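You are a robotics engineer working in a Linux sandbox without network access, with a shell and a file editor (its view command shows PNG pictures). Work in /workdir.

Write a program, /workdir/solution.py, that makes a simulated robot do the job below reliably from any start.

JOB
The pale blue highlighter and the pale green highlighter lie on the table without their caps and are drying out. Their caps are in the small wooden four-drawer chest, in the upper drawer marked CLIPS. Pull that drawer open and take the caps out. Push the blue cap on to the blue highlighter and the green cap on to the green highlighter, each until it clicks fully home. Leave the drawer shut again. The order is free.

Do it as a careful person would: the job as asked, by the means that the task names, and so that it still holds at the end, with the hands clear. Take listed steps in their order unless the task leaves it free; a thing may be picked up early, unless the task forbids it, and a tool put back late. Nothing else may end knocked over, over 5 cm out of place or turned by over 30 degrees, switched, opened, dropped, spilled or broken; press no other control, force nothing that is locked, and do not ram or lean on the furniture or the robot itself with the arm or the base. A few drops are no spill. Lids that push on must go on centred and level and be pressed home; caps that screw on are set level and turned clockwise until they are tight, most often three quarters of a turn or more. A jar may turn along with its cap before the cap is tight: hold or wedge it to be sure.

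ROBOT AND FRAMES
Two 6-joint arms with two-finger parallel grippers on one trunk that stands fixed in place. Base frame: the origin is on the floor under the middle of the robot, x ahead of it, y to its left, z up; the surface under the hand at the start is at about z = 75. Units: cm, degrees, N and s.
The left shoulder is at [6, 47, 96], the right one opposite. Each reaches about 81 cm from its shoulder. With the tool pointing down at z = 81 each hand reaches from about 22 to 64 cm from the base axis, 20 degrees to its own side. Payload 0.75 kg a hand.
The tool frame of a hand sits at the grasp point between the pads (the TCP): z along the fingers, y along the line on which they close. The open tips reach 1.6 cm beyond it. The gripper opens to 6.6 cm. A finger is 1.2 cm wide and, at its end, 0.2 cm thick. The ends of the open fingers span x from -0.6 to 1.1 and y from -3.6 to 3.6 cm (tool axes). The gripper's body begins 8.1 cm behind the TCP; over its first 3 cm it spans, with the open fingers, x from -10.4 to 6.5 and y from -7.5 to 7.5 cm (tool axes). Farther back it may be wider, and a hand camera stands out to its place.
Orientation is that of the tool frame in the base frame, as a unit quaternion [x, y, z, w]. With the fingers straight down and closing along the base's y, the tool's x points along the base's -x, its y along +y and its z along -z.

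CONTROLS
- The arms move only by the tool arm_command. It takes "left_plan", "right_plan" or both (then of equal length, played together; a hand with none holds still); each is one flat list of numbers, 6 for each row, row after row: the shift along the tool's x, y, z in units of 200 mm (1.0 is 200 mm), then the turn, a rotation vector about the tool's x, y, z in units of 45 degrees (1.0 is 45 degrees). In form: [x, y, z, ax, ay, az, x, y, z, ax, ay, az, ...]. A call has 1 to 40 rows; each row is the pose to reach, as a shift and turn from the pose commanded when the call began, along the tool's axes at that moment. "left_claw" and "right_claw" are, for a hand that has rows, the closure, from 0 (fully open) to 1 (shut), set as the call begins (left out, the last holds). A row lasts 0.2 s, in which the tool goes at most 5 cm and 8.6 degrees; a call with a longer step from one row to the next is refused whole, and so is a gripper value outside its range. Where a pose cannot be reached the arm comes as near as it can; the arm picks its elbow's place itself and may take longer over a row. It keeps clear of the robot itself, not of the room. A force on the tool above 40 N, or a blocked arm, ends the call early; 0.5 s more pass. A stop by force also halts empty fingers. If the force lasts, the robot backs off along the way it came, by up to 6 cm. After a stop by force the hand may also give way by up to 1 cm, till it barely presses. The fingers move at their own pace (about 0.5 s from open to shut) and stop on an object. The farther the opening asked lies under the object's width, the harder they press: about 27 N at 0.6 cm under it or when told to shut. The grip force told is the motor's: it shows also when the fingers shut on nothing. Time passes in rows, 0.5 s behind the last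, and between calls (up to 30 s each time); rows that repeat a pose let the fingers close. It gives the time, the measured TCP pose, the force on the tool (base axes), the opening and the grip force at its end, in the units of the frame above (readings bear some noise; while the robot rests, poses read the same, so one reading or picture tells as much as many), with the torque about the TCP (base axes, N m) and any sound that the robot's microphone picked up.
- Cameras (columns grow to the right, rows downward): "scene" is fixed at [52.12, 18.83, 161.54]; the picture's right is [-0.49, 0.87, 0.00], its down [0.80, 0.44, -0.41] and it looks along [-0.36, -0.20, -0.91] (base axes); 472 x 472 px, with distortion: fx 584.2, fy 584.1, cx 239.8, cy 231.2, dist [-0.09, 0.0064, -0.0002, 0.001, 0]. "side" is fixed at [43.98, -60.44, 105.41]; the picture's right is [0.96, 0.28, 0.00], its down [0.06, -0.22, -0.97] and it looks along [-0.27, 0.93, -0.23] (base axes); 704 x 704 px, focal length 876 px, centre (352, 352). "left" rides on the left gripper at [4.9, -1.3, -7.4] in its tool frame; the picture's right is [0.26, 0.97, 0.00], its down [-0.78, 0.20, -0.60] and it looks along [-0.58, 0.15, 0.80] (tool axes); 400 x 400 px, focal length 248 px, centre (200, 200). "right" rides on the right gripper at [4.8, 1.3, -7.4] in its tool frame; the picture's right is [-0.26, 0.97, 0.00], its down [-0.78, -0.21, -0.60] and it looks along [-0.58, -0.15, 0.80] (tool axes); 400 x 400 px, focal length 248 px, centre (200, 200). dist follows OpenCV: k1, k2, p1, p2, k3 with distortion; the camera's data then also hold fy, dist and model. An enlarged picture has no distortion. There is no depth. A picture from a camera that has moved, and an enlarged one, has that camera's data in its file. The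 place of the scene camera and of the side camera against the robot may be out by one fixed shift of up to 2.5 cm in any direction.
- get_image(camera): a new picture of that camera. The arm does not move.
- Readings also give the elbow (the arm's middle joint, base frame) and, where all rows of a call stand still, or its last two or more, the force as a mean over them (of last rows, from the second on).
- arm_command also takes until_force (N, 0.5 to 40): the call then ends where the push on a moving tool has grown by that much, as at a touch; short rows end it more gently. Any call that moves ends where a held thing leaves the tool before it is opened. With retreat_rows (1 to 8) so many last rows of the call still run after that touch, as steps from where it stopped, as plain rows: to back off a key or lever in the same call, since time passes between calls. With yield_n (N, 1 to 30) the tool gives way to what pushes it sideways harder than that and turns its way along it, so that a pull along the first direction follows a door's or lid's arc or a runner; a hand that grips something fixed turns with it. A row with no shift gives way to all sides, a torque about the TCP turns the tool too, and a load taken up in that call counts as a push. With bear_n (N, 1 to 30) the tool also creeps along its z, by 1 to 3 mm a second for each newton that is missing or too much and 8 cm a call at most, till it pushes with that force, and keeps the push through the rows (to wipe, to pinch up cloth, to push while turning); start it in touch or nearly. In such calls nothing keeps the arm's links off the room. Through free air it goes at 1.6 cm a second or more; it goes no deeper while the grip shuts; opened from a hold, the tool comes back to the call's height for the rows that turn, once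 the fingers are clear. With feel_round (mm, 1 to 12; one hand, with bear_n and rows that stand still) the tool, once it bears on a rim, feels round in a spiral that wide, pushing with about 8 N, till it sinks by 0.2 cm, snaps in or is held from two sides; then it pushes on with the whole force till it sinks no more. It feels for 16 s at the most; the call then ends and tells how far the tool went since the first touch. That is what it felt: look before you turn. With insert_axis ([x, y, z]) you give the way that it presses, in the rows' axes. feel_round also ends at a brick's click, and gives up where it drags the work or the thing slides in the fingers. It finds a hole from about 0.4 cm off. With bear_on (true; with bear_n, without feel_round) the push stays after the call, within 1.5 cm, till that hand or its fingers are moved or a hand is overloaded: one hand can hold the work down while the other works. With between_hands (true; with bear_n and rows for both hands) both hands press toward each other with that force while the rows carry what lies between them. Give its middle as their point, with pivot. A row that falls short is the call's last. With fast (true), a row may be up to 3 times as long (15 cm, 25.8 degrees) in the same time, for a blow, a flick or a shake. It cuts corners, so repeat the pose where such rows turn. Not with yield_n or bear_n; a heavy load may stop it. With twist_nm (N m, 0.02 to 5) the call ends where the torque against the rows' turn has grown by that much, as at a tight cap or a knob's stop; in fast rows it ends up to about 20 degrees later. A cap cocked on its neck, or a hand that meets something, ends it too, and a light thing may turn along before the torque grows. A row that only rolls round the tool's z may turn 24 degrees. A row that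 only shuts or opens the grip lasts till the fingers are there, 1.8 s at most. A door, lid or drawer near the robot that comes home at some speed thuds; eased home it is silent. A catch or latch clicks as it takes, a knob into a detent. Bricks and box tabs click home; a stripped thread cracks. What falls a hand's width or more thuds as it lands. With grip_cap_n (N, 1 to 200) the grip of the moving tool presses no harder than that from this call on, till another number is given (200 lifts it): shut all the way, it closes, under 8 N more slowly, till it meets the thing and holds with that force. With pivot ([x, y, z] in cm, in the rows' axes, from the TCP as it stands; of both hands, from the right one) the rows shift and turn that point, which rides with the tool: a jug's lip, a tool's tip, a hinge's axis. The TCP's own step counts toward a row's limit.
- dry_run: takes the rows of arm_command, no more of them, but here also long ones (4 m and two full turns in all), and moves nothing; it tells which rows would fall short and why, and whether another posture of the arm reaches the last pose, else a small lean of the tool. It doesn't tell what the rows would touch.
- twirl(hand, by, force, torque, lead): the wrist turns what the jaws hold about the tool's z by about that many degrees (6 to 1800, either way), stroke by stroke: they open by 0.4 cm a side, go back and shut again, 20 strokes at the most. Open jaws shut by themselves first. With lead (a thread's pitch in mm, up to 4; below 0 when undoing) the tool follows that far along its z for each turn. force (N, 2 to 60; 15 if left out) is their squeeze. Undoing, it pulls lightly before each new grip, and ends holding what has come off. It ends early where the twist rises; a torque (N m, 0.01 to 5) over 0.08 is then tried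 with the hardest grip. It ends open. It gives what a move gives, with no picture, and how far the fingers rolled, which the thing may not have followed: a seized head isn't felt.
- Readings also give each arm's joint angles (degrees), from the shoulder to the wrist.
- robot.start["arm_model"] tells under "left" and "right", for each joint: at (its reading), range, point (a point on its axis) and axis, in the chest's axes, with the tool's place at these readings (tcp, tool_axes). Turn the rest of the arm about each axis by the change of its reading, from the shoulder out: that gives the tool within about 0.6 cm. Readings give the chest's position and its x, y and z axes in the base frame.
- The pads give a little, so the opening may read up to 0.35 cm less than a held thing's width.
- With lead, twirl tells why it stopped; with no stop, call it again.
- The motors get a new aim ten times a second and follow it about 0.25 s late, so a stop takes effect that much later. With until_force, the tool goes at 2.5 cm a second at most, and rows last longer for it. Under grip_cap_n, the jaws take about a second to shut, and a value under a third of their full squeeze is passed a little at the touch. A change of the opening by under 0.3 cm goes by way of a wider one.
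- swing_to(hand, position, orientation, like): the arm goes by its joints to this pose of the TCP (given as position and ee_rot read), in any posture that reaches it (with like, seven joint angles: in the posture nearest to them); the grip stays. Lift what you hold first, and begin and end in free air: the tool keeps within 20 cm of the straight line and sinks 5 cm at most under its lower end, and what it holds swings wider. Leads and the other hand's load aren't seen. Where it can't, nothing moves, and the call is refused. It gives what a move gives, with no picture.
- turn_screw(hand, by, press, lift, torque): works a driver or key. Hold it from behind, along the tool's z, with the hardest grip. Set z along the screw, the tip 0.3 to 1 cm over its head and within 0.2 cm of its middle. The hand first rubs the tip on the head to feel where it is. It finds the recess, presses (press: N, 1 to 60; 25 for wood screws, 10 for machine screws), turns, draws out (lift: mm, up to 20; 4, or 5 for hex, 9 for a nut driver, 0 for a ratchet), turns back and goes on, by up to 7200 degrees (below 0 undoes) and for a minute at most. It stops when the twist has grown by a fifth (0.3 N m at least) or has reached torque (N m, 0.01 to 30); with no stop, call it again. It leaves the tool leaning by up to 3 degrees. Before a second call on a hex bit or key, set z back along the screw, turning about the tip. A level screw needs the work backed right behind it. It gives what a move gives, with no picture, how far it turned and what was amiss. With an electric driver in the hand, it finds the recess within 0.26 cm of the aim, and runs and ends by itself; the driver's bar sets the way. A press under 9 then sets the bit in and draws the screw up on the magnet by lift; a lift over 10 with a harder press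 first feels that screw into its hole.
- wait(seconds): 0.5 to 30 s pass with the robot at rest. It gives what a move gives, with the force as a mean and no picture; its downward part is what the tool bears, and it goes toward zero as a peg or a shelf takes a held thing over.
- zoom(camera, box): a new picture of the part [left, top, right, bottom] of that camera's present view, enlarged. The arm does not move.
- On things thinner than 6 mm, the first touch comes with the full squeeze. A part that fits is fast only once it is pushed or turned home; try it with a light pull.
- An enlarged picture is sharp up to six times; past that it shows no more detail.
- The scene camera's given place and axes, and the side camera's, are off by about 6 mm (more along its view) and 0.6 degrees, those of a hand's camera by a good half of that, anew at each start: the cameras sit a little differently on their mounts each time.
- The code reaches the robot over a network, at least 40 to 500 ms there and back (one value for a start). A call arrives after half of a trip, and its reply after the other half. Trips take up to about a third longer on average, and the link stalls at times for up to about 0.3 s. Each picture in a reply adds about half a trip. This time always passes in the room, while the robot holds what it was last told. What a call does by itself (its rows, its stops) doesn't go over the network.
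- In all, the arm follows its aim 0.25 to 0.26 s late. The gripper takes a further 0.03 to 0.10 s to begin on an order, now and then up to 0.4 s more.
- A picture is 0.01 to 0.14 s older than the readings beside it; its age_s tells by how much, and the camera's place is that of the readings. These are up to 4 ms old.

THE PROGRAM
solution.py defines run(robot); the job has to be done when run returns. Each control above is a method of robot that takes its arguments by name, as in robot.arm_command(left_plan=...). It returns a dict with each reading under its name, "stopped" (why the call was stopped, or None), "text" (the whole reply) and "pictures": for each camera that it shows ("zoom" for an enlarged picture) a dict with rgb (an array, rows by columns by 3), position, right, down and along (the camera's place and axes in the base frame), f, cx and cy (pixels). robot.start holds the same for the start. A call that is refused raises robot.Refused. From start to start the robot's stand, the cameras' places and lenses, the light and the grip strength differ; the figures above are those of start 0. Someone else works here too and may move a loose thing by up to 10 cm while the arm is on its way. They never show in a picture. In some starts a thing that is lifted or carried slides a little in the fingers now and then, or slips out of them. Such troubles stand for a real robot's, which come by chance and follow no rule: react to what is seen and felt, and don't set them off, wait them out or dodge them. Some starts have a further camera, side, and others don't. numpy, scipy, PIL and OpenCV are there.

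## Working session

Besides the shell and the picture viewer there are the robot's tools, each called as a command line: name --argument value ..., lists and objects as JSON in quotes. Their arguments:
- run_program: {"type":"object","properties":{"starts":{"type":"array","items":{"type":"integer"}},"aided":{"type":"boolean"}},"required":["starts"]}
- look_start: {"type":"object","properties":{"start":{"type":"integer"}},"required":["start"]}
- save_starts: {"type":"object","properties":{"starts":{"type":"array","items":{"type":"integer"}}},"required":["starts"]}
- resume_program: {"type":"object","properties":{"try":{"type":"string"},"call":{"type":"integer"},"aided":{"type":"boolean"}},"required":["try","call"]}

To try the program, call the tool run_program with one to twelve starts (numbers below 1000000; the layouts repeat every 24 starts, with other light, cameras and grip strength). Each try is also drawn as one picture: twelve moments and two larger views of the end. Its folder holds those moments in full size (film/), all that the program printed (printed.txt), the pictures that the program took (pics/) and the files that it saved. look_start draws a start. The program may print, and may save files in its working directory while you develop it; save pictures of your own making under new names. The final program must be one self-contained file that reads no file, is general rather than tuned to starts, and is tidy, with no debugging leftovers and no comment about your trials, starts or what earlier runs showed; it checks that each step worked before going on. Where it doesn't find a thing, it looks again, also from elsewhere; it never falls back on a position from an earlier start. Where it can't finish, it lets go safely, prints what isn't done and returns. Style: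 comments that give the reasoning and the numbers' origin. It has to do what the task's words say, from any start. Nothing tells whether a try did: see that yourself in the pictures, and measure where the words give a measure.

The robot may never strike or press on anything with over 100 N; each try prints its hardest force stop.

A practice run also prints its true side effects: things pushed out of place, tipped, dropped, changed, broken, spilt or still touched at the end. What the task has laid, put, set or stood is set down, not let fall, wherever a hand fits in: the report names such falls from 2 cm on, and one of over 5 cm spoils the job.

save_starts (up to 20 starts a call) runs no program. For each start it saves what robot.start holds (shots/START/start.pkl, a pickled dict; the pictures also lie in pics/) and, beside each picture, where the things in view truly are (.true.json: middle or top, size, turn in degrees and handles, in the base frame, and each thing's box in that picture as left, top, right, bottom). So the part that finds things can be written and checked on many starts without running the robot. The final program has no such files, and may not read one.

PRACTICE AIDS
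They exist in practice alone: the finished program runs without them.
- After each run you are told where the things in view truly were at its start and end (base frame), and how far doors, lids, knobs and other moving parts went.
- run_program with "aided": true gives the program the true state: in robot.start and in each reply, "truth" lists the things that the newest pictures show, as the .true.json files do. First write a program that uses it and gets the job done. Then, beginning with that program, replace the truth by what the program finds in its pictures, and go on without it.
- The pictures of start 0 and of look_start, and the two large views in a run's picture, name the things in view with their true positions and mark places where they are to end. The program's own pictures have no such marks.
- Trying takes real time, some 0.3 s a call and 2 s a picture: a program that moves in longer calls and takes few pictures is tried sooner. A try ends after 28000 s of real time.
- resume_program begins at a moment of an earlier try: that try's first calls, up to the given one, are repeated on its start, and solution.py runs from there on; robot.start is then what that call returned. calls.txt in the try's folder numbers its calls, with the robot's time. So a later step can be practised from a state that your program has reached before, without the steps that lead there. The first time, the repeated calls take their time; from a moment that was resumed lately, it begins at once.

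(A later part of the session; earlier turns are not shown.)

run_program --starts '[1000,1001,1002,1003,1004,1005,1006,1007,1008,1009,1010,1011]'

```text
start 1000: the program ran to its end; ended at 494 s after 290 calls; force stops 0; side effects: none; picture: runs/036_start1000/film.png
truly, at the start (base frame, cm): clips drawer middle [39.8, 10.6, 85.0], slid to 0.03 (shut 0.0, open 11.0); highlighter middle [28.0, -9.4, 75.6], turned -90.0 degrees; highlighter middle [38.0, -9.4, 75.6], turned -90.0 degrees; dial middle [41.0, 22.2, 94.8], turned to 0.0 degrees (shut 0.0, open 355.0); trinket dish middle [41.0, 11.7, 91.2], turned -90.0 degrees; timer middle [41.0, 22.2, 91.7], turned -90.0 degrees; tapes drawer middle [39.8, 22.8, 85.0], slid to 0.04 (shut 0.0, open 11.0); desk chest middle [41.0, 16.7, 82.5], turned -90.0 degrees; badges drawer middle [39.8, 10.6, 77.8], slid to 0.0 (shut 0.0, open 11.0); erasers drawer middle [39.8, 22.8, 77.8], slid to 0.0 (shut 0.0, open 11.0); zebra bookmark middle [53.3, -12.2, 76.5], turned -90.0 degrees; bird bookmark middle [55.2, -6.6, 76.5], turned -90.0 degrees; wrapped craft mat middle [53.1, -23.9, 75.1], turned -91.0 degrees; wrapped notebook middle [57.4, -10.1, 75.8], turned -90.0 degrees; glitter pen middle [56.8, -19.2, 75.6], turned 180.0 degrees; pencil middle [59.2, -18.2, 75.4], turned -180.0 degrees
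truly, at the end (base frame, cm): clips drawer middle [39.7, 10.6, 85.0], slid to 0.0 (shut 0.0, open 11.0); highlighter middle [28.1, -10.5, 75.6], turned -2.0 degrees; highlighter middle [38.3, -17.5, 75.6], turned -1.0 degrees; trinket dish middle [40.9, 11.7, 91.2], turned -90.0 degrees; timer middle [40.9, 22.2, 91.7], turned -90.0 degrees; dial middle [40.9, 22.2, 94.8], turned to 0.0 degrees (shut 0.0, open 355.0); desk chest middle [40.9, 16.7, 82.5], turned -90.0 degrees; badges drawer middle [39.7, 10.6, 77.8], slid to 0.01 (shut 0.0, open 11.0); tapes drawer middle [39.7, 22.8, 85.0], slid to 0.03 (shut 0.0, open 11.0); highlighter cap middle [28.2, -5.1, 75.6], turned -2.0 degrees; erasers drawer middle [39.7, 22.8, 77.8], slid to 0.0 (shut 0.0, open 11.0); highlighter cap middle [38.3, -12.1, 75.6], turned 0.0 degrees; zebra bookmark middle [53.3, -12.2, 76.5], turned -90.0 degrees; bird bookmark middle [55.2, -6.6, 76.5], turned -90.0 degrees; wrapped notebook middle [57.4, -10.1, 75.8], turned -90.0 degrees; glitter pen middle [56.8, -19.2, 75.6], turned 180.0 degrees
truly, parts that move: clips drawer slides from 0 (shut) to 110 (open) mm: 0.3 at the start, -0 to 108 on the way, 0 at the end; dial turns from 0 (shut) to 355 (open) degrees: 0 at the start, 0 to 0 on the way, 0 at the end; tapes drawer slides from 0 (shut) to 110 (open) mm: 0.4 at the start, 0.3 to 0.4 on the way, 0.3 at the end; badges drawer slides from 0 (shut) to 110 (open) mm: 0 at the start, 0 to 0.1 on the way, 0.1 at the end; erasers drawer slides from 0 (shut) to 110 (open) mm: 0 at the start, 0 to 0 on the way, 0 at the end
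Setback: it is no longer where it was seen.
Both caps are on and the drawer is shut.

start 1001: the program ran to its end; ended at 527 s after 282 calls; force stops 0; side effects: none; picture: runs/036_start1001/film.png
truly, at the start (base frame, cm): clips drawer middle [49.7, 10.7, 85.0], slid to 0.03 (shut 0.0, open 11.0); highlighter middle [38.0, -9.3, 75.6], turned -90.0 degrees; highlighter middle [48.0, -9.3, 75.6], turned -90.0 degrees; dial middle [51.0, 22.2, 94.8], turned to 0.0 degrees (shut 0.0, open 355.0); timer middle [51.0, 22.2, 91.7], turned -90.0 degrees; trinket dish middle [51.0, 11.8, 91.2], turned -90.0 degrees; tapes drawer middle [49.7, 22.9, 85.0], slid to 0.04 (shut 0.0, open 11.0); desk chest middle [51.0, 16.7, 82.5], turned -90.0 degrees; erasers drawer middle [49.8, 22.8, 77.8], slid to 0.0 (shut 0.0, open 11.0); badges drawer middle [49.8, 10.6, 77.8], slid to 0.0 (shut 0.0, open 11.0); tape dispenser middle [71.0, 16.5, 78.6], turned -4.0 degrees; bird bookmark middle [65.2, -6.5, 76.5], turned -90.0 degrees; rubber stamp middle [60.0, 49.0, 78.9], turned -90.0 degrees; zebra bookmark middle [63.3, -12.1, 76.5], turned -90.0 degrees
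truly, at the end (base frame, cm): clips drawer middle [49.8, 10.6, 85.0], slid to 0.0 (shut 0.0, open 11.0); highlighter middle [37.9, -10.7, 75.6], turned -6.0 degrees; highlighter middle [48.1, -10.5, 75.6], turned -4.0 degrees; trinket dish middle [50.9, 11.7, 91.2], turned -89.0 degrees; timer middle [50.8, 22.1, 91.7], turned -90.0 degrees; dial middle [50.8, 22.1, 94.8], turned to 0.0 degrees (shut 0.0, open 355.0); desk chest middle [50.9, 16.7, 82.5], turned -89.0 degrees; tapes drawer middle [49.6, 22.8, 85.0], slid to 0.03 (shut 0.0, open 11.0); badges drawer middle [49.8, 10.6, 77.8], slid to 0.0 (shut 0.0, open 11.0); erasers drawer middle [49.6, 22.8, 77.8], slid to 0.0 (shut 0.0, open 11.0); highlighter cap middle [38.5, -5.4, 75.6], turned -6.0 degrees; highlighter cap middle [48.5, -5.2, 75.6], turned -4.0 degrees; zebra bookmark middle [63.3, -12.1, 76.5], turned -90.0 degrees; bird bookmark middle [65.2, -6.5, 76.5], turned -90.0 degrees; wrapped notebook middle [67.4, -10.1, 75.8], turned -90.0 degrees; wrapped craft mat middle [63.1, -23.9, 75.1], turned -91.0 degrees
truly, parts that move: clips drawer slides from 0 (shut) to 110 (open) mm: 0.3 at the start, -0 to 110 on the way, 0 at the end; dial turns from 0 (shut) to 355 (open) degrees: 0 at the start, 0 to 0 on the way, 0 at the end; tapes drawer slides from 0 (shut) to 110 (open) mm: 0.4 at the start, 0.3 to 0.4 on the way, 0.3 at the end; erasers drawer slides from 0 (shut) to 110 (open) mm: 0 at the start, 0 to 0.1 on the way, 0 at the end; badges drawer slides from 0 (shut) to 110 (open) mm: 0 at the start, 0 to 0 on the way, 0 at the end
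Both caps are on and the drawer is shut.

start 1002: the program ran to its end; ended at 396 s after 273 calls; force stops 0; side effects: none; picture: runs/036_start1002/film.png
truly, at the start (base frame, cm): clips drawer middle [44.8, 5.6, 85.0], slid to 0.03 (shut 0.0, open 11.0); highlighter middle [33.0, -14.4, 75.6], turned -90.0 degrees; highlighter middle [43.0, -14.4, 75.6], turned -90.0 degrees; dial middle [46.0, 17.2, 94.8], turned to 0.0 degrees (shut 0.0, open 355.0); trinket dish middle [46.0, 6.7, 91.2], turned -90.0 degrees; timer middle [46.0, 17.2, 91.7], turned -90.0 degrees; tapes drawer middle [44.7, 17.8, 85.0], slid to 0.04 (shut 0.0, open 11.0); desk chest middle [46.0, 11.7, 82.5], turned -90.0 degrees; badges drawer middle [44.8, 5.6, 77.8], slid to 0.0 (shut 0.0, open 11.0); erasers drawer middle [44.8, 17.8, 77.8], slid to 0.0 (shut 0.0, open 11.0); zebra bookmark middle [58.3, -17.2, 76.5], turned -90.0 degrees; bird bookmark middle [60.2, -11.6, 76.5], turned -90.0 degrees; wrapped notebook middle [62.4, -15.1, 75.8], turned -90.0 degrees; wrapped craft mat middle [58.1, -28.9, 75.1], turned -91.0 degrees; glitter pen middle [61.8, -24.2, 75.6], turned 180.0 degrees; pencil middle [64.2, -23.2, 75.4], turned -180.0 degrees
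truly, at the end (base frame, cm): clips drawer middle [44.8, 5.6, 85.0], slid to 0.0 (shut 0.0, open 11.0); highlighter middle [33.6, -15.2, 75.6], turned 0.0 degrees; highlighter middle [43.4, -15.3, 75.6], turned 0.0 degrees; trinket dish middle [46.0, 6.7, 91.2], turned -90.0 degrees; timer middle [45.9, 17.2, 91.7], turned -90.0 degrees; dial middle [45.9, 17.2, 94.8], turned to 0.0 degrees (shut 0.0, open 355.0); desk chest middle [46.0, 11.7, 82.5], turned -90.0 degrees; badges drawer middle [44.8, 5.6, 77.8], slid to 0.0 (shut 0.0, open 11.0); tapes drawer middle [44.7, 17.8, 85.0], slid to 0.04 (shut 0.0, open 11.0); highlighter cap middle [33.6, -9.8, 75.6], turned 0.0 degrees; erasers drawer middle [44.8, 17.8, 77.8], slid to 0.01 (shut 0.0, open 11.0); highlighter cap middle [43.4, -9.9, 75.6], turned 0.0 degrees; zebra bookmark middle [58.3, -17.2, 76.5], turned -90.0 degrees; bird bookmark middle [60.2, -11.6, 76.5], turned -90.0 degrees; wrapped notebook middle [62.4, -15.1, 75.8], turned -90.0 degrees; wrapped craft mat middle [58.1, -28.9, 75.1], turned -91.0 degrees
truly, parts that move: clips drawer slides from 0 (shut) to 110 (open) mm: 0.3 at the start, -0 to 110 on the way, 0 at the end; dial turns from 0 (shut) to 355 (open) degrees: 0 at the start, 0 to 0 on the way, 0 at the end; tapes drawer slides from 0 (shut) to 110 (open) mm: 0.4 at the start, 0.4 to 0.4 on the way, 0.4 at the end; badges drawer slides from 0 (shut) to 110 (open) mm: 0 at the start, 0 to 0 on the way, 0 at the end; erasers drawer slides from 0 (shut) to 110 (open) mm: 0 at the start, 0 to 0.1 on the way, 0.1 at the end
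Both caps are on and the drawer is shut.

start 1003: the program ran to its end; ended at 407 s after 278 calls; force stops 0; side effects: none; picture: runs/036_start1003/film.png
truly, at the start (base frame, cm): clips drawer middle [44.8, 10.6, 85.0], slid to 0.03 (shut 0.0, open 11.0); highlighter middle [33.0, -9.4, 75.6], turned -90.0 degrees; highlighter middle [43.0, -9.4, 75.6], turned -90.0 degrees; dial middle [46.0, 22.2, 94.8], turned to 0.0 degrees (shut 0.0, open 355.0); timer middle [46.0, 22.2, 91.7], turned -90.0 degrees; trinket dish middle [46.0, 11.7, 91.2], turned -90.0 degrees; tapes drawer middle [44.8, 22.8, 85.0], slid to 0.04 (shut 0.0, open 11.0); desk chest middle [46.0, 16.7, 82.5], turned -90.0 degrees; erasers drawer middle [44.8, 22.8, 77.8], slid to 0.0 (shut 0.0, open 11.0); badges drawer middle [44.8, 10.6, 77.8], slid to 0.0 (shut 0.0, open 11.0); zebra bookmark middle [58.3, -12.2, 76.5], turned -90.0 degrees; bird bookmark middle [60.2, -6.6, 76.5], turned -90.0 degrees; wrapped notebook middle [62.4, -10.1, 75.8], turned -90.0 degrees; wrapped craft mat middle [58.1, -23.9, 75.1], turned -91.0 degrees; glitter pen middle [61.8, -19.2, 75.6], turned 180.0 degrees; tape dispenser middle [66.0, 16.5, 78.6], turned -4.0 degrees
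truly, at the end (base frame, cm): clips drawer middle [44.9, 10.6, 85.0], slid to 0.0 (shut 0.0, open 11.0); highlighter middle [27.4, -18.6, 75.6], turned -1.0 degrees; highlighter middle [43.0, -10.7, 75.6], turned 0.0 degrees; trinket dish middle [46.0, 11.7, 91.2], turned -90.0 degrees; timer middle [46.0, 22.2, 91.7], turned -90.0 degrees; dial middle [45.9, 22.2, 94.8], turned to 0.0 degrees (shut 0.0, open 355.0); desk chest middle [46.0, 16.7, 82.5], turned -90.0 degrees; tapes drawer middle [44.7, 22.8, 85.0], slid to 0.04 (shut 0.0, open 11.0); badges drawer middle [44.9, 10.6, 77.8], slid to 0.0 (shut 0.0, open 11.0); erasers drawer middle [44.8, 22.8, 77.8], slid to 0.01 (shut 0.0, open 11.0); zebra bookmark middle [58.3, -12.2, 76.5], turned -90.0 degrees; highlighter cap middle [43.1, -5.4, 75.6], turned 0.0 degrees; bird bookmark middle [60.2, -6.6, 76.5], turned -90.0 degrees; wrapped notebook middle [62.4, -10.1, 75.8], turned -90.0 degrees; glitter pen middle [61.8, -19.2, 75.6], turned 180.0 degrees; wrapped craft mat middle [58.1, -23.9, 75.1], turned -91.0 degrees
truly, parts that move: clips drawer slides from 0 (shut) to 110 (open) mm: 0.3 at the start, -0 to 108.6 on the way, 0 at the end; dial turns from 0 (shut) to 355 (open) degrees: 0 at the start, 0 to 0 on the way, 0 at the end; tapes drawer slides from 0 (shut) to 110 (open) mm: 0.4 at the start, 0.4 to 0.4 on the way, 0.4 at the end; erasers drawer slides from 0 (shut) to 110 (open) mm: 0 at the start, 0 to 0.1 on the way, 0.1 at the end; badges drawer slides from 0 (shut) to 110 (open) mm: 0 at the start, 0 to 0 on the way, 0 at the end
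Setback: it is no longer where it was seen.
Both caps are on and the drawer is shut.

start 1004: the program ran to its end; ended at 492 s after 275 calls; force stops 0; side effects: none; picture: runs/036_start1004/film.png
truly, at the start (base frame, cm): clips drawer middle [44.7, 15.7, 85.0], slid to 0.03 (shut 0.0, open 11.0); highlighter middle [33.0, -4.3, 75.6], turned -90.0 degrees; highlighter middle [43.0, -4.3, 75.6], turned -90.0 degrees; dial middle [46.0, 27.2, 94.8], turned to 0.0 degrees (shut 0.0, open 355.0); timer middle [46.0, 27.2, 91.7], turned -90.0 degrees; trinket dish middle [46.0, 16.8, 91.2], turned -90.0 degrees; tapes drawer middle [44.7, 27.9, 85.0], slid to 0.04 (shut 0.0, open 11.0); desk chest middle [46.0, 21.7, 82.5], turned -90.0 degrees; erasers drawer middle [44.8, 27.8, 77.8], slid to 0.0 (shut 0.0, open 11.0); badges drawer middle [44.8, 15.6, 77.8], slid to 0.0 (shut 0.0, open 11.0); zebra bookmark middle [58.3, -7.1, 76.5], turned -90.0 degrees; bird bookmark middle [60.2, -1.5, 76.5], turned -90.0 degrees; wrapped craft mat middle [58.1, -18.9, 75.1], turned -91.0 degrees; wrapped notebook middle [62.4, -5.1, 75.8], turned -90.0 degrees; glitter pen middle [61.8, -14.2, 75.6], turned 180.0 degrees; pencil middle [64.2, -13.2, 75.4], turned -180.0 degrees
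truly, at the end (base frame, cm): clips drawer middle [44.9, 15.6, 85.0], slid to 0.0 (shut 0.0, open 11.0); highlighter middle [32.9, -5.9, 75.6], turned -4.0 degrees; highlighter middle [43.0, -5.8, 75.6], turned -2.0 degrees; trinket dish middle [46.0, 16.7, 91.2], turned -90.0 degrees; timer middle [46.0, 27.2, 91.7], turned -90.0 degrees; dial middle [46.0, 27.2, 94.8], turned to 0.0 degrees (shut 0.0, open 355.0); desk chest middle [46.0, 21.7, 82.5], turned -90.0 degrees; tapes drawer middle [44.8, 27.8, 85.0], slid to 0.03 (shut 0.0, open 11.0); badges drawer middle [44.9, 15.6, 77.8], slid to 0.01 (shut 0.0, open 11.0); erasers drawer middle [44.8, 27.8, 77.8], slid to 0.0 (shut 0.0, open 11.0); highlighter cap middle [33.2, -0.6, 75.6], turned -3.0 degrees; highlighter cap middle [43.2, -0.4, 75.6], turned -1.0 degrees; zebra bookmark middle [58.3, -7.1, 76.5], turned -90.0 degrees; bird bookmark middle [60.2, -1.5, 76.5], turned -90.0 degrees; wrapped notebook middle [62.4, -5.1, 75.8], turned -90.0 degrees; glitter pen middle [61.8, -14.2, 75.6], turned 180.0 degrees
truly, parts that move: clips drawer slides from 0 (shut) to 110 (open) mm: 0.3 at the start, -0 to 110 on the way, 0 at the end; dial turns from 0 (shut) to 355 (open) degrees: 0 at the start, 0 to 0 on the way, 0 at the end; tapes drawer slides from 0 (shut) to 110 (open) mm: 0.4 at the start, 0.3 to 0.4 on the way, 0.3 at the end; erasers drawer slides from 0 (shut) to 110 (open) mm: 0 at the start, 0 to 0 on the way, 0 at the end; badges drawer slides from 0 (shut) to 110 (open) mm: 0 at the start, 0 to 0.1 on the way, 0.1 at the end
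Both caps are on and the drawer is shut.

start 1005: the program ran to its end; ended at 497 s after 319 calls; force stops 0; side effects: none; picture: runs/036_start1005/film.png
truly, at the start (base frame, cm): clips drawer middle [39.7, 10.7, 85.0], slid to 0.03 (shut 0.0, open 11.0); highlighter middle [28.0, -9.3, 75.6], turned -90.0 degrees; highlighter middle [38.0, -9.3, 75.6], turned -90.0 degrees; dial middle [41.0, 22.2, 94.8], turned to 0.0 degrees (shut 0.0, open 355.0); timer middle [41.0, 22.2, 91.7], turned -90.0 degrees; tapes drawer middle [39.7, 22.9, 85.0], slid to 0.04 (shut 0.0, open 11.0); trinket dish middle [41.0, 11.8, 91.2], turned -90.0 degrees; desk chest middle [41.0, 16.7, 82.5], turned -90.0 degrees; erasers drawer middle [39.8, 22.8, 77.8], slid to 0.0 (shut 0.0, open 11.0); badges drawer middle [39.8, 10.6, 77.8], slid to 0.0 (shut 0.0, open 11.0); tape dispenser middle [61.0, 16.5, 78.6], turned -4.0 degrees; rubber stamp middle [50.0, 49.0, 78.9], turned -90.0 degrees; zebra bookmark middle [53.3, -12.1, 76.5], turned -90.0 degrees; letter scale tare button middle [57.9, 47.5, 76.9], slid to -0.0 (shut 0.0, open 0.2); bird bookmark middle [55.2, -6.5, 76.5], turned -90.0 degrees; ink pad middle [70.0, 26.6, 75.8], turned -90.0 degrees
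truly, at the end (base frame, cm): clips drawer middle [39.7, 10.7, 85.0], slid to 0.0 (shut 0.0, open 11.0); highlighter middle [31.1, -2.3, 75.6], turned -1.0 degrees; highlighter middle [38.2, -10.3, 75.6], turned -180.0 degrees; trinket dish middle [40.9, 11.7, 91.2], turned -90.0 degrees; timer middle [40.9, 22.3, 91.7], turned -90.0 degrees; dial middle [40.9, 22.3, 94.8], turned to 0.0 degrees (shut 0.0, open 355.0); desk chest middle [40.9, 16.7, 82.5], turned -90.0 degrees; tapes drawer middle [39.7, 22.9, 85.0], slid to 0.05 (shut 0.0, open 11.0); badges drawer middle [39.7, 10.7, 77.8], slid to 0.01 (shut 0.0, open 11.0); highlighter cap middle [31.1, 3.0, 75.6], turned 0.0 degrees; erasers drawer middle [39.7, 22.9, 77.8], slid to 0.02 (shut 0.0, open 11.0); highlighter cap middle [38.2, -4.9, 75.6], turned 179.0 degrees; zebra bookmark middle [53.3, -12.1, 76.5], turned -90.0 degrees; bird bookmark middle [55.2, -6.5, 76.5], turned -90.0 degrees; wrapped notebook middle [57.4, -10.1, 75.8], turned -90.0 degrees; glitter pen middle [56.8, -19.2, 75.6], turned 180.0 degrees
truly, parts that move: clips drawer slides from 0 (shut) to 110 (open) mm: 0.3 at the start, -0 to 109.9 on the way, 0 at the end; dial turns from 0 (shut) to 355 (open) degrees: 0 at the start, 0 to 0 on the way, 0 at the end; tapes drawer slides from 0 (shut) to 110 (open) mm: 0.4 at the start, 0.4 to 0.5 on the way, 0.5 at the end; erasers drawer slides from 0 (shut) to 110 (open) mm: 0 at the start, 0 to 0.2 on the way, 0.2 at the end; badges drawer slides from 0 (shut) to 110 (open) mm: 0 at the start, 0 to 0.1 on the way, 0.1 at the end; letter scale tare button slides from 0 (shut) to 2 (open) mm: -0 at the start, -0 to -0 on the way, -0 at the end
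Setback: it is no longer where it was seen.
Both caps are on and the drawer is shut.

start 1006: the program ran to its end; ended at 502 s after 274 calls; force stops 0; side effects: none; picture: runs/036_start1006/film.png
truly, at the start (base frame, cm): clips drawer middle [49.7, 10.7, 85.0], slid to 0.03 (shut 0.0, open 11.0); highlighter middle [38.0, -9.3, 75.6], turned -90.0 degrees; highlighter middle [48.0, -9.3, 75.6], turned -90.0 degrees; dial middle [51.0, 22.2, 94.8], turned to 0.0 degrees (shut 0.0, open 355.0); timer middle [51.0, 22.2, 91.7], turned -90.0 degrees; trinket dish middle [51.0, 11.8, 91.2], turned -90.0 degrees; tapes drawer middle [49.7, 22.9, 85.0], slid to 0.04 (shut 0.0, open 11.0); desk chest middle [51.0, 16.7, 82.5], turned -90.0 degrees; erasers drawer middle [49.8, 22.8, 77.8], slid to 0.0 (shut 0.0, open 11.0); badges drawer middle [49.8, 10.6, 77.8], slid to 0.0 (shut 0.0, open 11.0); tape dispenser middle [71.0, 16.5, 78.6], turned -4.0 degrees
truly, at the end (base frame, cm): clips drawer middle [49.8, 10.5, 85.0], slid to 0.0 (shut 0.0, open 11.0); highlighter middle [38.0, -10.7, 75.6], turned -3.0 degrees; highlighter middle [48.2, -10.8, 75.6], turned -1.0 degrees; trinket dish middle [50.9, 11.6, 91.2], turned -90.0 degrees; timer middle [50.9, 22.1, 91.7], turned -90.0 degrees; dial middle [50.9, 22.1, 94.8], turned to 0.0 degrees (shut 0.0, open 355.0); desk chest middle [50.9, 16.6, 82.5], turned -90.0 degrees; badges drawer middle [49.8, 10.5, 77.8], slid to 0.0 (shut 0.0, open 11.0); tapes drawer middle [49.6, 22.7, 85.0], slid to 0.03 (shut 0.0, open 11.0); highlighter cap middle [38.2, -5.4, 75.6], turned -2.0 degrees; erasers drawer middle [49.7, 22.7, 77.8], slid to 0.01 (shut 0.0, open 11.0); highlighter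 cap middle [48.3, -5.5, 75.6], turned -1.0 degrees; zebra bookmark middle [63.3, -12.1, 76.5], turned -90.0 degrees; bird bookmark middle [65.2, -6.5, 76.5], turned -90.0 degrees; wrapped notebook middle [67.4, -10.1, 75.8], turned -90.0 degrees; wrapped craft mat middle [63.1, -23.9, 75.1], turned -91.0 degrees
truly, parts that move: clips drawer slides from 0 (shut) to 110 (open) mm: 0.3 at the start, -0 to 107.9 on the way, 0 at the end; dial turns from 0 (shut) to 355 (open) degrees: 0 at the start, 0 to 0 on the way, 0 at the end; tapes drawer slides from 0 (shut) to 110 (open) mm: 0.4 at the start, 0.3 to 0.4 on the way, 0.3 at the end; erasers drawer slides from 0 (shut) to 110 (open) mm: 0 at the start, 0 to 0.1 on the way, 0.1 at the end; badges drawer slides from 0 (shut) to 110 (open) mm: 0 at the start, 0 to 0 on the way, 0 at the end
Both caps are on and the drawer is shut.

start 1007: the program ran to its end; ended at 614 s after 315 calls; force stops 0; side effects: none; picture: runs/036_start1007/film.png
truly, at the start (base frame, cm): clips drawer middle [44.8, 5.6, 85.0], slid to 0.03 (shut 0.0, open 11.0); highlighter middle [33.0, -14.4, 75.6], turned -90.0 degrees; highlighter middle [43.0, -14.4, 75.6], turned -90.0 degrees; dial middle [46.0, 17.2, 94.8], turned to 0.0 degrees (shut 0.0, open 355.0); trinket dish middle [46.0, 6.7, 91.2], turned -90.0 degrees; timer middle [46.0, 17.2, 91.7], turned -90.0 degrees; tapes drawer middle [44.7, 17.8, 85.0], slid to 0.04 (shut 0.0, open 11.0); desk chest middle [46.0, 11.7, 82.5], turned -90.0 degrees; badges drawer middle [44.8, 5.6, 77.8], slid to 0.0 (shut 0.0, open 11.0); erasers drawer middle [44.8, 17.8, 77.8], slid to 0.0 (shut 0.0, open 11.0); zebra bookmark middle [58.3, -17.2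, 76.5], turned -90.0 degrees; wrapped craft mat middle [58.1, -28.9, 75.1], turned -91.0 degrees; bird bookmark middle [60.2, -11.6, 76.5], turned -90.0 degrees; glitter pen middle [61.8, -24.2, 75.6], turned 180.0 degrees; wrapped notebook middle [62.4, -15.1, 75.8], turned -90.0 degrees; bear sticky note pack middle [57.6, -38.0, 75.2], turned -90.0 degrees
truly, at the end (base frame, cm): clips drawer middle [44.5, 5.7, 85.0], slid to 0.0 (shut 0.0, open 11.0); highlighter middle [35.9, -7.5, 75.6], turned -1.0 degrees; highlighter middle [43.2, -15.5, 75.6], turned -1.0 degrees; trinket dish middle [45.7, 6.8, 91.2], turned -91.0 degrees; timer middle [45.8, 17.2, 91.7], turned -91.0 degrees; dial middle [45.8, 17.2, 94.8], turned to 0.0 degrees (shut 0.0, open 355.0); desk chest middle [45.8, 11.8, 82.5], turned -91.0 degrees; tapes drawer middle [44.6, 17.9, 85.0], slid to 0.03 (shut 0.0, open 11.0); badges drawer middle [44.5, 5.7, 77.8], slid to 0.01 (shut 0.0, open 11.0); highlighter cap middle [36.0, -2.2, 75.6], turned -1.0 degrees; erasers drawer middle [44.7, 17.9, 77.8], slid to 0.0 (shut 0.0, open 11.0); highlighter cap middle [43.3, -10.1, 75.6], turned -1.0 degrees; zebra bookmark middle [58.3, -17.2, 76.5], turned -90.0 degrees; bird bookmark middle [60.2, -11.6, 76.5], turned -90.0 degrees; wrapped notebook middle [62.4, -15.1, 75.8], turned -90.0 degrees; glitter pen middle [61.8, -24.2, 75.6], turned 180.0 degrees
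truly, parts that move: clips drawer slides from 0 (shut) to 110 (open) mm: 0.3 at the start, -0 to 109.5 on the way, 0 at the end; dial turns from 0 (shut) to 355 (open) degrees: 0 at the start, 0 to 0 on the way, 0 at the end; tapes drawer slides from 0 (shut) to 110 (open) mm: 0.4 at the start, 0.3 to 0.4 on the way, 0.3 at the end; badges drawer slides from 0 (shut) to 110 (open) mm: 0 at the start, 0 to 0.1 on the way, 0.1 at the end; erasers drawer slides from 0 (shut) to 110 (open) mm: 0 at the start, 0 to 0 on the way, 0 at the end
Setback: it is no longer where it was seen.
Setback: the cameras have lost sight of pen or cap.
Both caps are on and the drawer is shut.

start 1008: the program ran to its end; ended at 613 s after 338 calls; force stops 1, the hardest at 40 N; side effects: none; picture: runs/036_start1008/film.png
truly, at the start (base frame, cm): clips drawer middle [44.7, 15.7, 85.0], slid to 0.03 (shut 0.0, open 11.0); highlighter middle [33.0, -4.3, 75.6], turned -90.0 degrees; highlighter middle [43.0, -4.3, 75.6], turned -90.0 degrees; dial middle [46.0, 27.2, 94.8], turned to 0.0 degrees (shut 0.0, open 355.0); timer middle [46.0, 27.2, 91.7], turned -90.0 degrees; trinket dish middle [46.0, 16.8, 91.2], turned -90.0 degrees; tapes drawer middle [44.7, 27.9, 85.0], slid to 0.04 (shut 0.0, open 11.0); desk chest middle [46.0, 21.7, 82.5], turned -90.0 degrees; erasers drawer middle [44.8, 27.8, 77.8], slid to 0.0 (shut 0.0, open 11.0); badges drawer middle [44.8, 15.6, 77.8], slid to 0.0 (shut 0.0, open 11.0); zebra bookmark middle [58.3, -7.1, 76.5], turned -90.0 degrees; bird bookmark middle [60.2, -1.5, 76.5], turned -90.0 degrees; wrapped craft mat middle [58.1, -18.9, 75.1], turned -91.0 degrees; wrapped notebook middle [62.4, -5.1,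 75.8], turned -90.0 degrees; glitter pen middle [61.8, -14.2, 75.6], turned 180.0 degrees; tape dispenser middle [66.0, 21.5, 78.6], turned -4.0 degrees
truly, at the end (base frame, cm): clips drawer middle [44.8, 15.6, 85.0], slid to 0.0 (shut 0.0, open 11.0); highlighter middle [29.3, 1.5, 75.6], turned 0.0 degrees; highlighter middle [43.3, -5.3, 75.6], turned -80.0 degrees; trinket dish middle [45.9, 16.8, 91.2], turned -89.0 degrees; timer middle [45.9, 27.2, 91.7], turned -90.0 degrees; dial middle [45.9, 27.2, 94.8], turned to 0.0 degrees (shut 0.0, open 355.0); desk chest middle [45.9, 21.7, 82.5], turned -89.0 degrees; tapes drawer middle [44.6, 27.8, 85.0], slid to 0.04 (shut 0.0, open 11.0); badges drawer middle [44.8, 15.6, 77.8], slid to 0.0 (shut 0.0, open 11.0); highlighter cap middle [29.3, 6.8, 75.6], turned 1.0 degrees; erasers drawer middle [44.7, 27.8, 77.8], slid to 0.0 (shut 0.0, open 11.0); highlighter cap middle [43.3, 0.1, 75.6], turned 84.0 degrees; zebra bookmark middle [58.3, -7.1, 76.5], turned -90.0 degrees; bird bookmark middle [60.2, -1.5, 76.5], turned -90.0 degrees; wrapped notebook middle [62.4, -5.1, 75.8], turned -90.0 degrees; glitter pen middle [61.8, -14.2, 75.6], turned 180.0 degrees
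truly, parts that move: clips drawer slides from 0 (shut) to 110 (open) mm: 0.3 at the start, -0 to 109.9 on the way, 0 at the end; dial turns from 0 (shut) to 355 (open) degrees: 0 at the start, 0 to 0 on the way, 0 at the end; tapes drawer slides from 0 (shut) to 110 (open) mm: 0.4 at the start, 0.3 to 0.4 on the way, 0.4 at the end; erasers drawer slides from 0 (shut) to 110 (open) mm: 0 at the start, 0 to 0 on the way, 0 at the end; badges drawer slides from 0 (shut) to 110 (open) mm: 0 at the start, 0 to 0 on the way, 0 at the end
Setback: it is no longer where it was seen.
Both caps are on and the drawer is shut.

start 1009: the program ran to its end; ended at 431 s after 299 calls; force stops 0; side effects: none; picture: runs/036_start1009/film.png
truly, at the start (base frame, cm): clips drawer middle [39.7, 10.7, 85.0], slid to 0.03 (shut 0.0, open 11.0); highlighter middle [28.0, -9.3, 75.6], turned -90.0 degrees; highlighter middle [38.0, -9.3, 75.6], turned -90.0 degrees; dial middle [41.0, 22.2, 94.8], turned to 0.0 degrees (shut 0.0, open 355.0); timer middle [41.0, 22.2, 91.7], turned -90.0 degrees; trinket dish middle [41.0, 11.8, 91.2], turned -90.0 degrees; tapes drawer middle [39.7, 22.9, 85.0], slid to 0.04 (shut 0.0, open 11.0); desk chest middle [41.0, 16.7, 82.5], turned -90.0 degrees; erasers drawer middle [39.8, 22.8, 77.8], slid to 0.0 (shut 0.0, open 11.0); badges drawer middle [39.8, 10.6, 77.8], slid to 0.0 (shut 0.0, open 11.0); tape dispenser middle [61.0, 16.5, 78.6], turned -4.0 degrees; rubber stamp middle [50.0, 49.0, 78.9], turned -90.0 degrees; zebra bookmark middle [53.3, -12.1, 76.5], turned -90.0 degrees; ink pad middle [70.0, 26.6, 75.8], turned -90.0 degrees; bird bookmark middle [55.2, -6.5, 76.5], turned -90.0 degrees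; letter scale tare button middle [57.9, 47.5, 76.9], slid to -0.0 (shut 0.0, open 0.2)
truly, at the end (base frame, cm): clips drawer middle [39.5, 10.7, 85.0], slid to 0.0 (shut 0.0, open 11.0); highlighter middle [28.3, -10.3, 75.6], turned -179.0 degrees; highlighter middle [38.3, -10.4, 75.6], turned -179.0 degrees; trinket dish middle [40.6, 11.7, 91.2], turned -90.0 degrees; timer middle [40.7, 22.2, 91.7], turned -91.0 degrees; dial middle [40.7, 22.2, 94.8], turned to 0.0 degrees (shut 0.0, open 355.0); desk chest middle [40.7, 16.8, 82.5], turned -90.0 degrees; tapes drawer middle [39.5, 22.9, 85.0], slid to 0.03 (shut 0.0, open 11.0); badges drawer middle [39.5, 10.7, 77.8], slid to 0.0 (shut 0.0, open 11.0); erasers drawer middle [39.5, 22.9, 77.8], slid to 0.0 (shut 0.0, open 11.0); highlighter cap middle [28.3, -5.0, 75.6], turned 178.0 degrees; zebra bookmark middle [53.3, -12.1, 76.5], turned -90.0 degrees; highlighter cap middle [38.3, -5.0, 75.6], turned 178.0 degrees; bird bookmark middle [55.2, -6.5, 76.5], turned -90.0 degrees; wrapped notebook middle [57.4, -10.1, 75.8], turned -90.0 degrees; glitter pen middle [56.8, -19.2, 75.6], turned 180.0 degrees
truly, parts that move: clips drawer slides from 0 (shut) to 110 (open) mm: 0.3 at the start, -0 to 109.2 on the way, 0 at the end; dial turns from 0 (shut) to 355 (open) degrees: 0 at the start, 0 to 0 on the way, 0 at the end; tapes drawer slides from 0 (shut) to 110 (open) mm: 0.4 at the start, 0.3 to 0.4 on the way, 0.3 at the end; erasers drawer slides from 0 (shut) to 110 (open) mm: 0 at the start, 0 to 0 on the way, 0 at the end; badges drawer slides from 0 (shut) to 110 (open) mm: 0 at the start, 0 to 0 on the way, 0 at the end; letter scale tare button slides from 0 (shut) to 2 (open) mm: -0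 at the start, -0 to -0 on the way, -0 at the end
Both caps are on and the drawer is shut.

start 1010: the program ran to its end; ended at 457 s after 279 calls; force stops 0; side effects: none; picture: runs/036_start1010/film.png
truly, at the start (base frame, cm): clips drawer middle [49.7, 10.7, 85.0], slid to 0.03 (shut 0.0, open 11.0); highlighter middle [38.0, -9.3, 75.6], turned -90.0 degrees; highlighter middle [48.0, -9.3, 75.6], turned -90.0 degrees; dial middle [51.0, 22.2, 94.8], turned to 0.0 degrees (shut 0.0, open 355.0); timer middle [51.0, 22.2, 91.7], turned -90.0 degrees; trinket dish middle [51.0, 11.8, 91.2], turned -90.0 degrees; tapes drawer middle [49.7, 22.9, 85.0], slid to 0.04 (shut 0.0, open 11.0); desk chest middle [51.0, 16.7, 82.5], turned -90.0 degrees; erasers drawer middle [49.8, 22.8, 77.8], slid to 0.0 (shut 0.0, open 11.0); badges drawer middle [49.8, 10.6, 77.8], slid to 0.0 (shut 0.0, open 11.0); zebra bookmark middle [63.3, -12.1, 76.5], turned -90.0 degrees; bird bookmark middle [65.2, -6.5, 76.5], turned -90.0 degrees; wrapped craft mat middle [63.1, -23.9, 75.1], turned -91.0 degrees; wrapped notebook middle [67.4, -10.1, 75.8], turned -90.0 degrees; glitter pen middle [66.8, -19.2, 75.6], turned 180.0 degrees; tape dispenser middle [71.0, 16.5, 78.6], turned -4.0 degrees
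truly, at the end (base frame, cm): clips drawer middle [49.9, 10.5, 85.0], slid to 0.0 (shut 0.0, open 11.0); highlighter middle [38.3, -10.2, 75.6], turned 6.0 degrees; highlighter middle [48.3, -10.3, 75.6], turned 4.0 degrees; trinket dish middle [51.1, 11.6, 91.2], turned -89.0 degrees; timer middle [51.0, 22.1, 91.7], turned -89.0 degrees; dial middle [50.9, 22.1, 94.8], turned to 0.0 degrees (shut 0.0, open 355.0); desk chest middle [51.0, 16.6, 82.5], turned -89.0 degrees; tapes drawer middle [49.7, 22.7, 85.0], slid to 0.04 (shut 0.0, open 11.0); badges drawer middle [49.9, 10.5, 77.8], slid to 0.01 (shut 0.0, open 11.0); erasers drawer middle [49.8, 22.7, 77.8], slid to 0.0 (shut 0.0, open 11.0); highlighter cap middle [37.7, -4.9, 75.6], turned 7.0 degrees; highlighter cap middle [47.9, -5.0, 75.6], turned 4.0 degrees; zebra bookmark middle [63.3, -12.1, 76.5], turned -90.0 degrees; bird bookmark middle [65.2, -6.5, 76.5], turned -90.0 degrees; wrapped notebook middle [67.4, -10.1, 75.8], turned -90.0 degrees; glitter pen middle [66.8, -19.2, 75.6], turned 180.0 degrees
truly, parts that move: clips drawer slides from 0 (shut) to 110 (open) mm: 0.3 at the start, -0 to 110 on the way, 0 at the end; dial turns from 0 (shut) to 355 (open) degrees: 0 at the start, 0 to 0 on the way, 0 at the end; tapes drawer slides from 0 (shut) to 110 (open) mm: 0.4 at the start, 0.4 to 0.4 on the way, 0.4 at the end; erasers drawer slides from 0 (shut) to 110 (open) mm: 0 at the start, 0 to 0 on the way, 0 at the end; badges drawer slides from 0 (shut) to 110 (open) mm: 0 at the start, 0 to 0.1 on the way, 0.1 at the end
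Both caps are on and the drawer is shut.

start 1011: the program ran to its end; ended at 422 s after 294 calls; force stops 0; side effects: none; picture: runs/036_start1011/film.png
truly, at the start (base frame, cm): clips drawer middle [44.8, 5.6, 85.0], slid to 0.03 (shut 0.0, open 11.0); highlighter middle [33.0, -14.4, 75.6], turned -90.0 degrees; highlighter middle [43.0, -14.4, 75.6], turned -90.0 degrees; dial middle [46.0, 17.2, 94.8], turned to 0.0 degrees (shut 0.0, open 355.0); timer middle [46.0, 17.2, 91.7], turned -90.0 degrees; tapes drawer middle [44.7, 17.8, 85.0], slid to 0.04 (shut 0.0, open 11.0); trinket dish middle [46.0, 6.7, 91.2], turned -90.0 degrees; desk chest middle [46.0, 11.7, 82.5], turned -90.0 degrees; erasers drawer middle [44.8, 17.8, 77.8], slid to 0.0 (shut 0.0, open 11.0); badges drawer middle [44.8, 5.6, 77.8], slid to 0.0 (shut 0.0, open 11.0); zebra bookmark middle [58.3, -17.2, 76.5], turned -90.0 degrees; wrapped craft mat middle [58.1, -28.9, 75.1], turned -91.0 degrees; bird bookmark middle [60.2, -11.6, 76.5], turned -90.0 degrees; tape dispenser middle [66.0, 11.5, 78.6], turned -4.0 degrees; glitter pen middle [61.8, -24.2, 75.6], turned 180.0 degrees; wrapped notebook middle [62.4, -15.1, 75.8], turned -90.0 degrees
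truly, at the end (base frame, cm): clips drawer middle [44.8, 5.6, 85.0], slid to 0.0 (shut 0.0, open 11.0); highlighter middle [33.4, -15.4, 75.6], turned -1.0 degrees; highlighter middle [43.1, -16.0, 75.6], turned -1.0 degrees; trinket dish middle [46.0, 6.7, 91.2], turned -90.0 degrees; timer middle [46.0, 17.2, 91.7], turned -90.0 degrees; dial middle [46.0, 17.2, 94.8], turned to 0.0 degrees (shut 0.0, open 355.0); desk chest middle [46.0, 11.7, 82.5], turned -90.0 degrees; tapes drawer middle [44.8, 17.8, 85.0], slid to 0.02 (shut 0.0, open 11.0); badges drawer middle [44.8, 5.6, 77.8], slid to 0.03 (shut 0.0, open 11.0); erasers drawer middle [44.8, 17.8, 77.8], slid to 0.0 (shut 0.0, open 11.0); highlighter cap middle [33.4, -10.0, 75.6], turned 0.0 degrees; highlighter cap middle [43.2, -10.7, 75.6], turned -1.0 degrees; zebra bookmark middle [58.3, -17.2, 76.5], turned -90.0 degrees; bird bookmark middle [60.2, -11.6, 76.5], turned -90.0 degrees; wrapped notebook middle [62.4, -15.1, 75.8], turned -90.0 degrees; glitter pen middle [61.8, -24.2, 75.6], turned 180.0 degrees
truly, parts that move: clips drawer slides from 0 (shut) to 110 (open) mm: 0.3 at the start, -0 to 109.2 on the way, 0 at the end; dial turns from 0 (shut) to 355 (open) degrees: 0 at the start, 0 to 0 on the way, 0 at the end; tapes drawer slides from 0 (shut) to 110 (open) mm: 0.4 at the start, 0.2 to 0.4 on the way, 0.2 at the end; erasers drawer slides from 0 (shut) to 110 (open) mm: 0 at the start, 0 to 0 on the way, 0 at the end; badges drawer slides from 0 (shut) to 110 (open) mm: 0 at the start, 0 to 0.3 on the way, 0.3 at the end
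Both caps are on and the drawer is shut.
```

```bash
cd /workdir; cp solution.py dev/final_036.py; ls runs/036_start1003 runs/036_start1003/film; ls runs/036_start1003/pics | tail -5; grep -n -i "stop" runs/036_start1008/calls.txt | head; tail -3 runs/036_start1008/calls.txt | cut -c1-300
```

```text
runs/036_start1003:
calls.txt
film
film.png
pics
printed.txt
solution.py

runs/036_start1003/film:
00_0s.png
01_22s.png
02_40s.png
03_62s.png
04_79s.png
05_117s.png
06_139s.png
07_178s.png
08_215s.png
09_277s.png
10_330s.png
11_407s.png
304_left.png
308_left.json
308_left.png
316_left.json
316_left.png
336 610.6 s arm_command
337 612.1 s wait
338 612.5 s get_image
```

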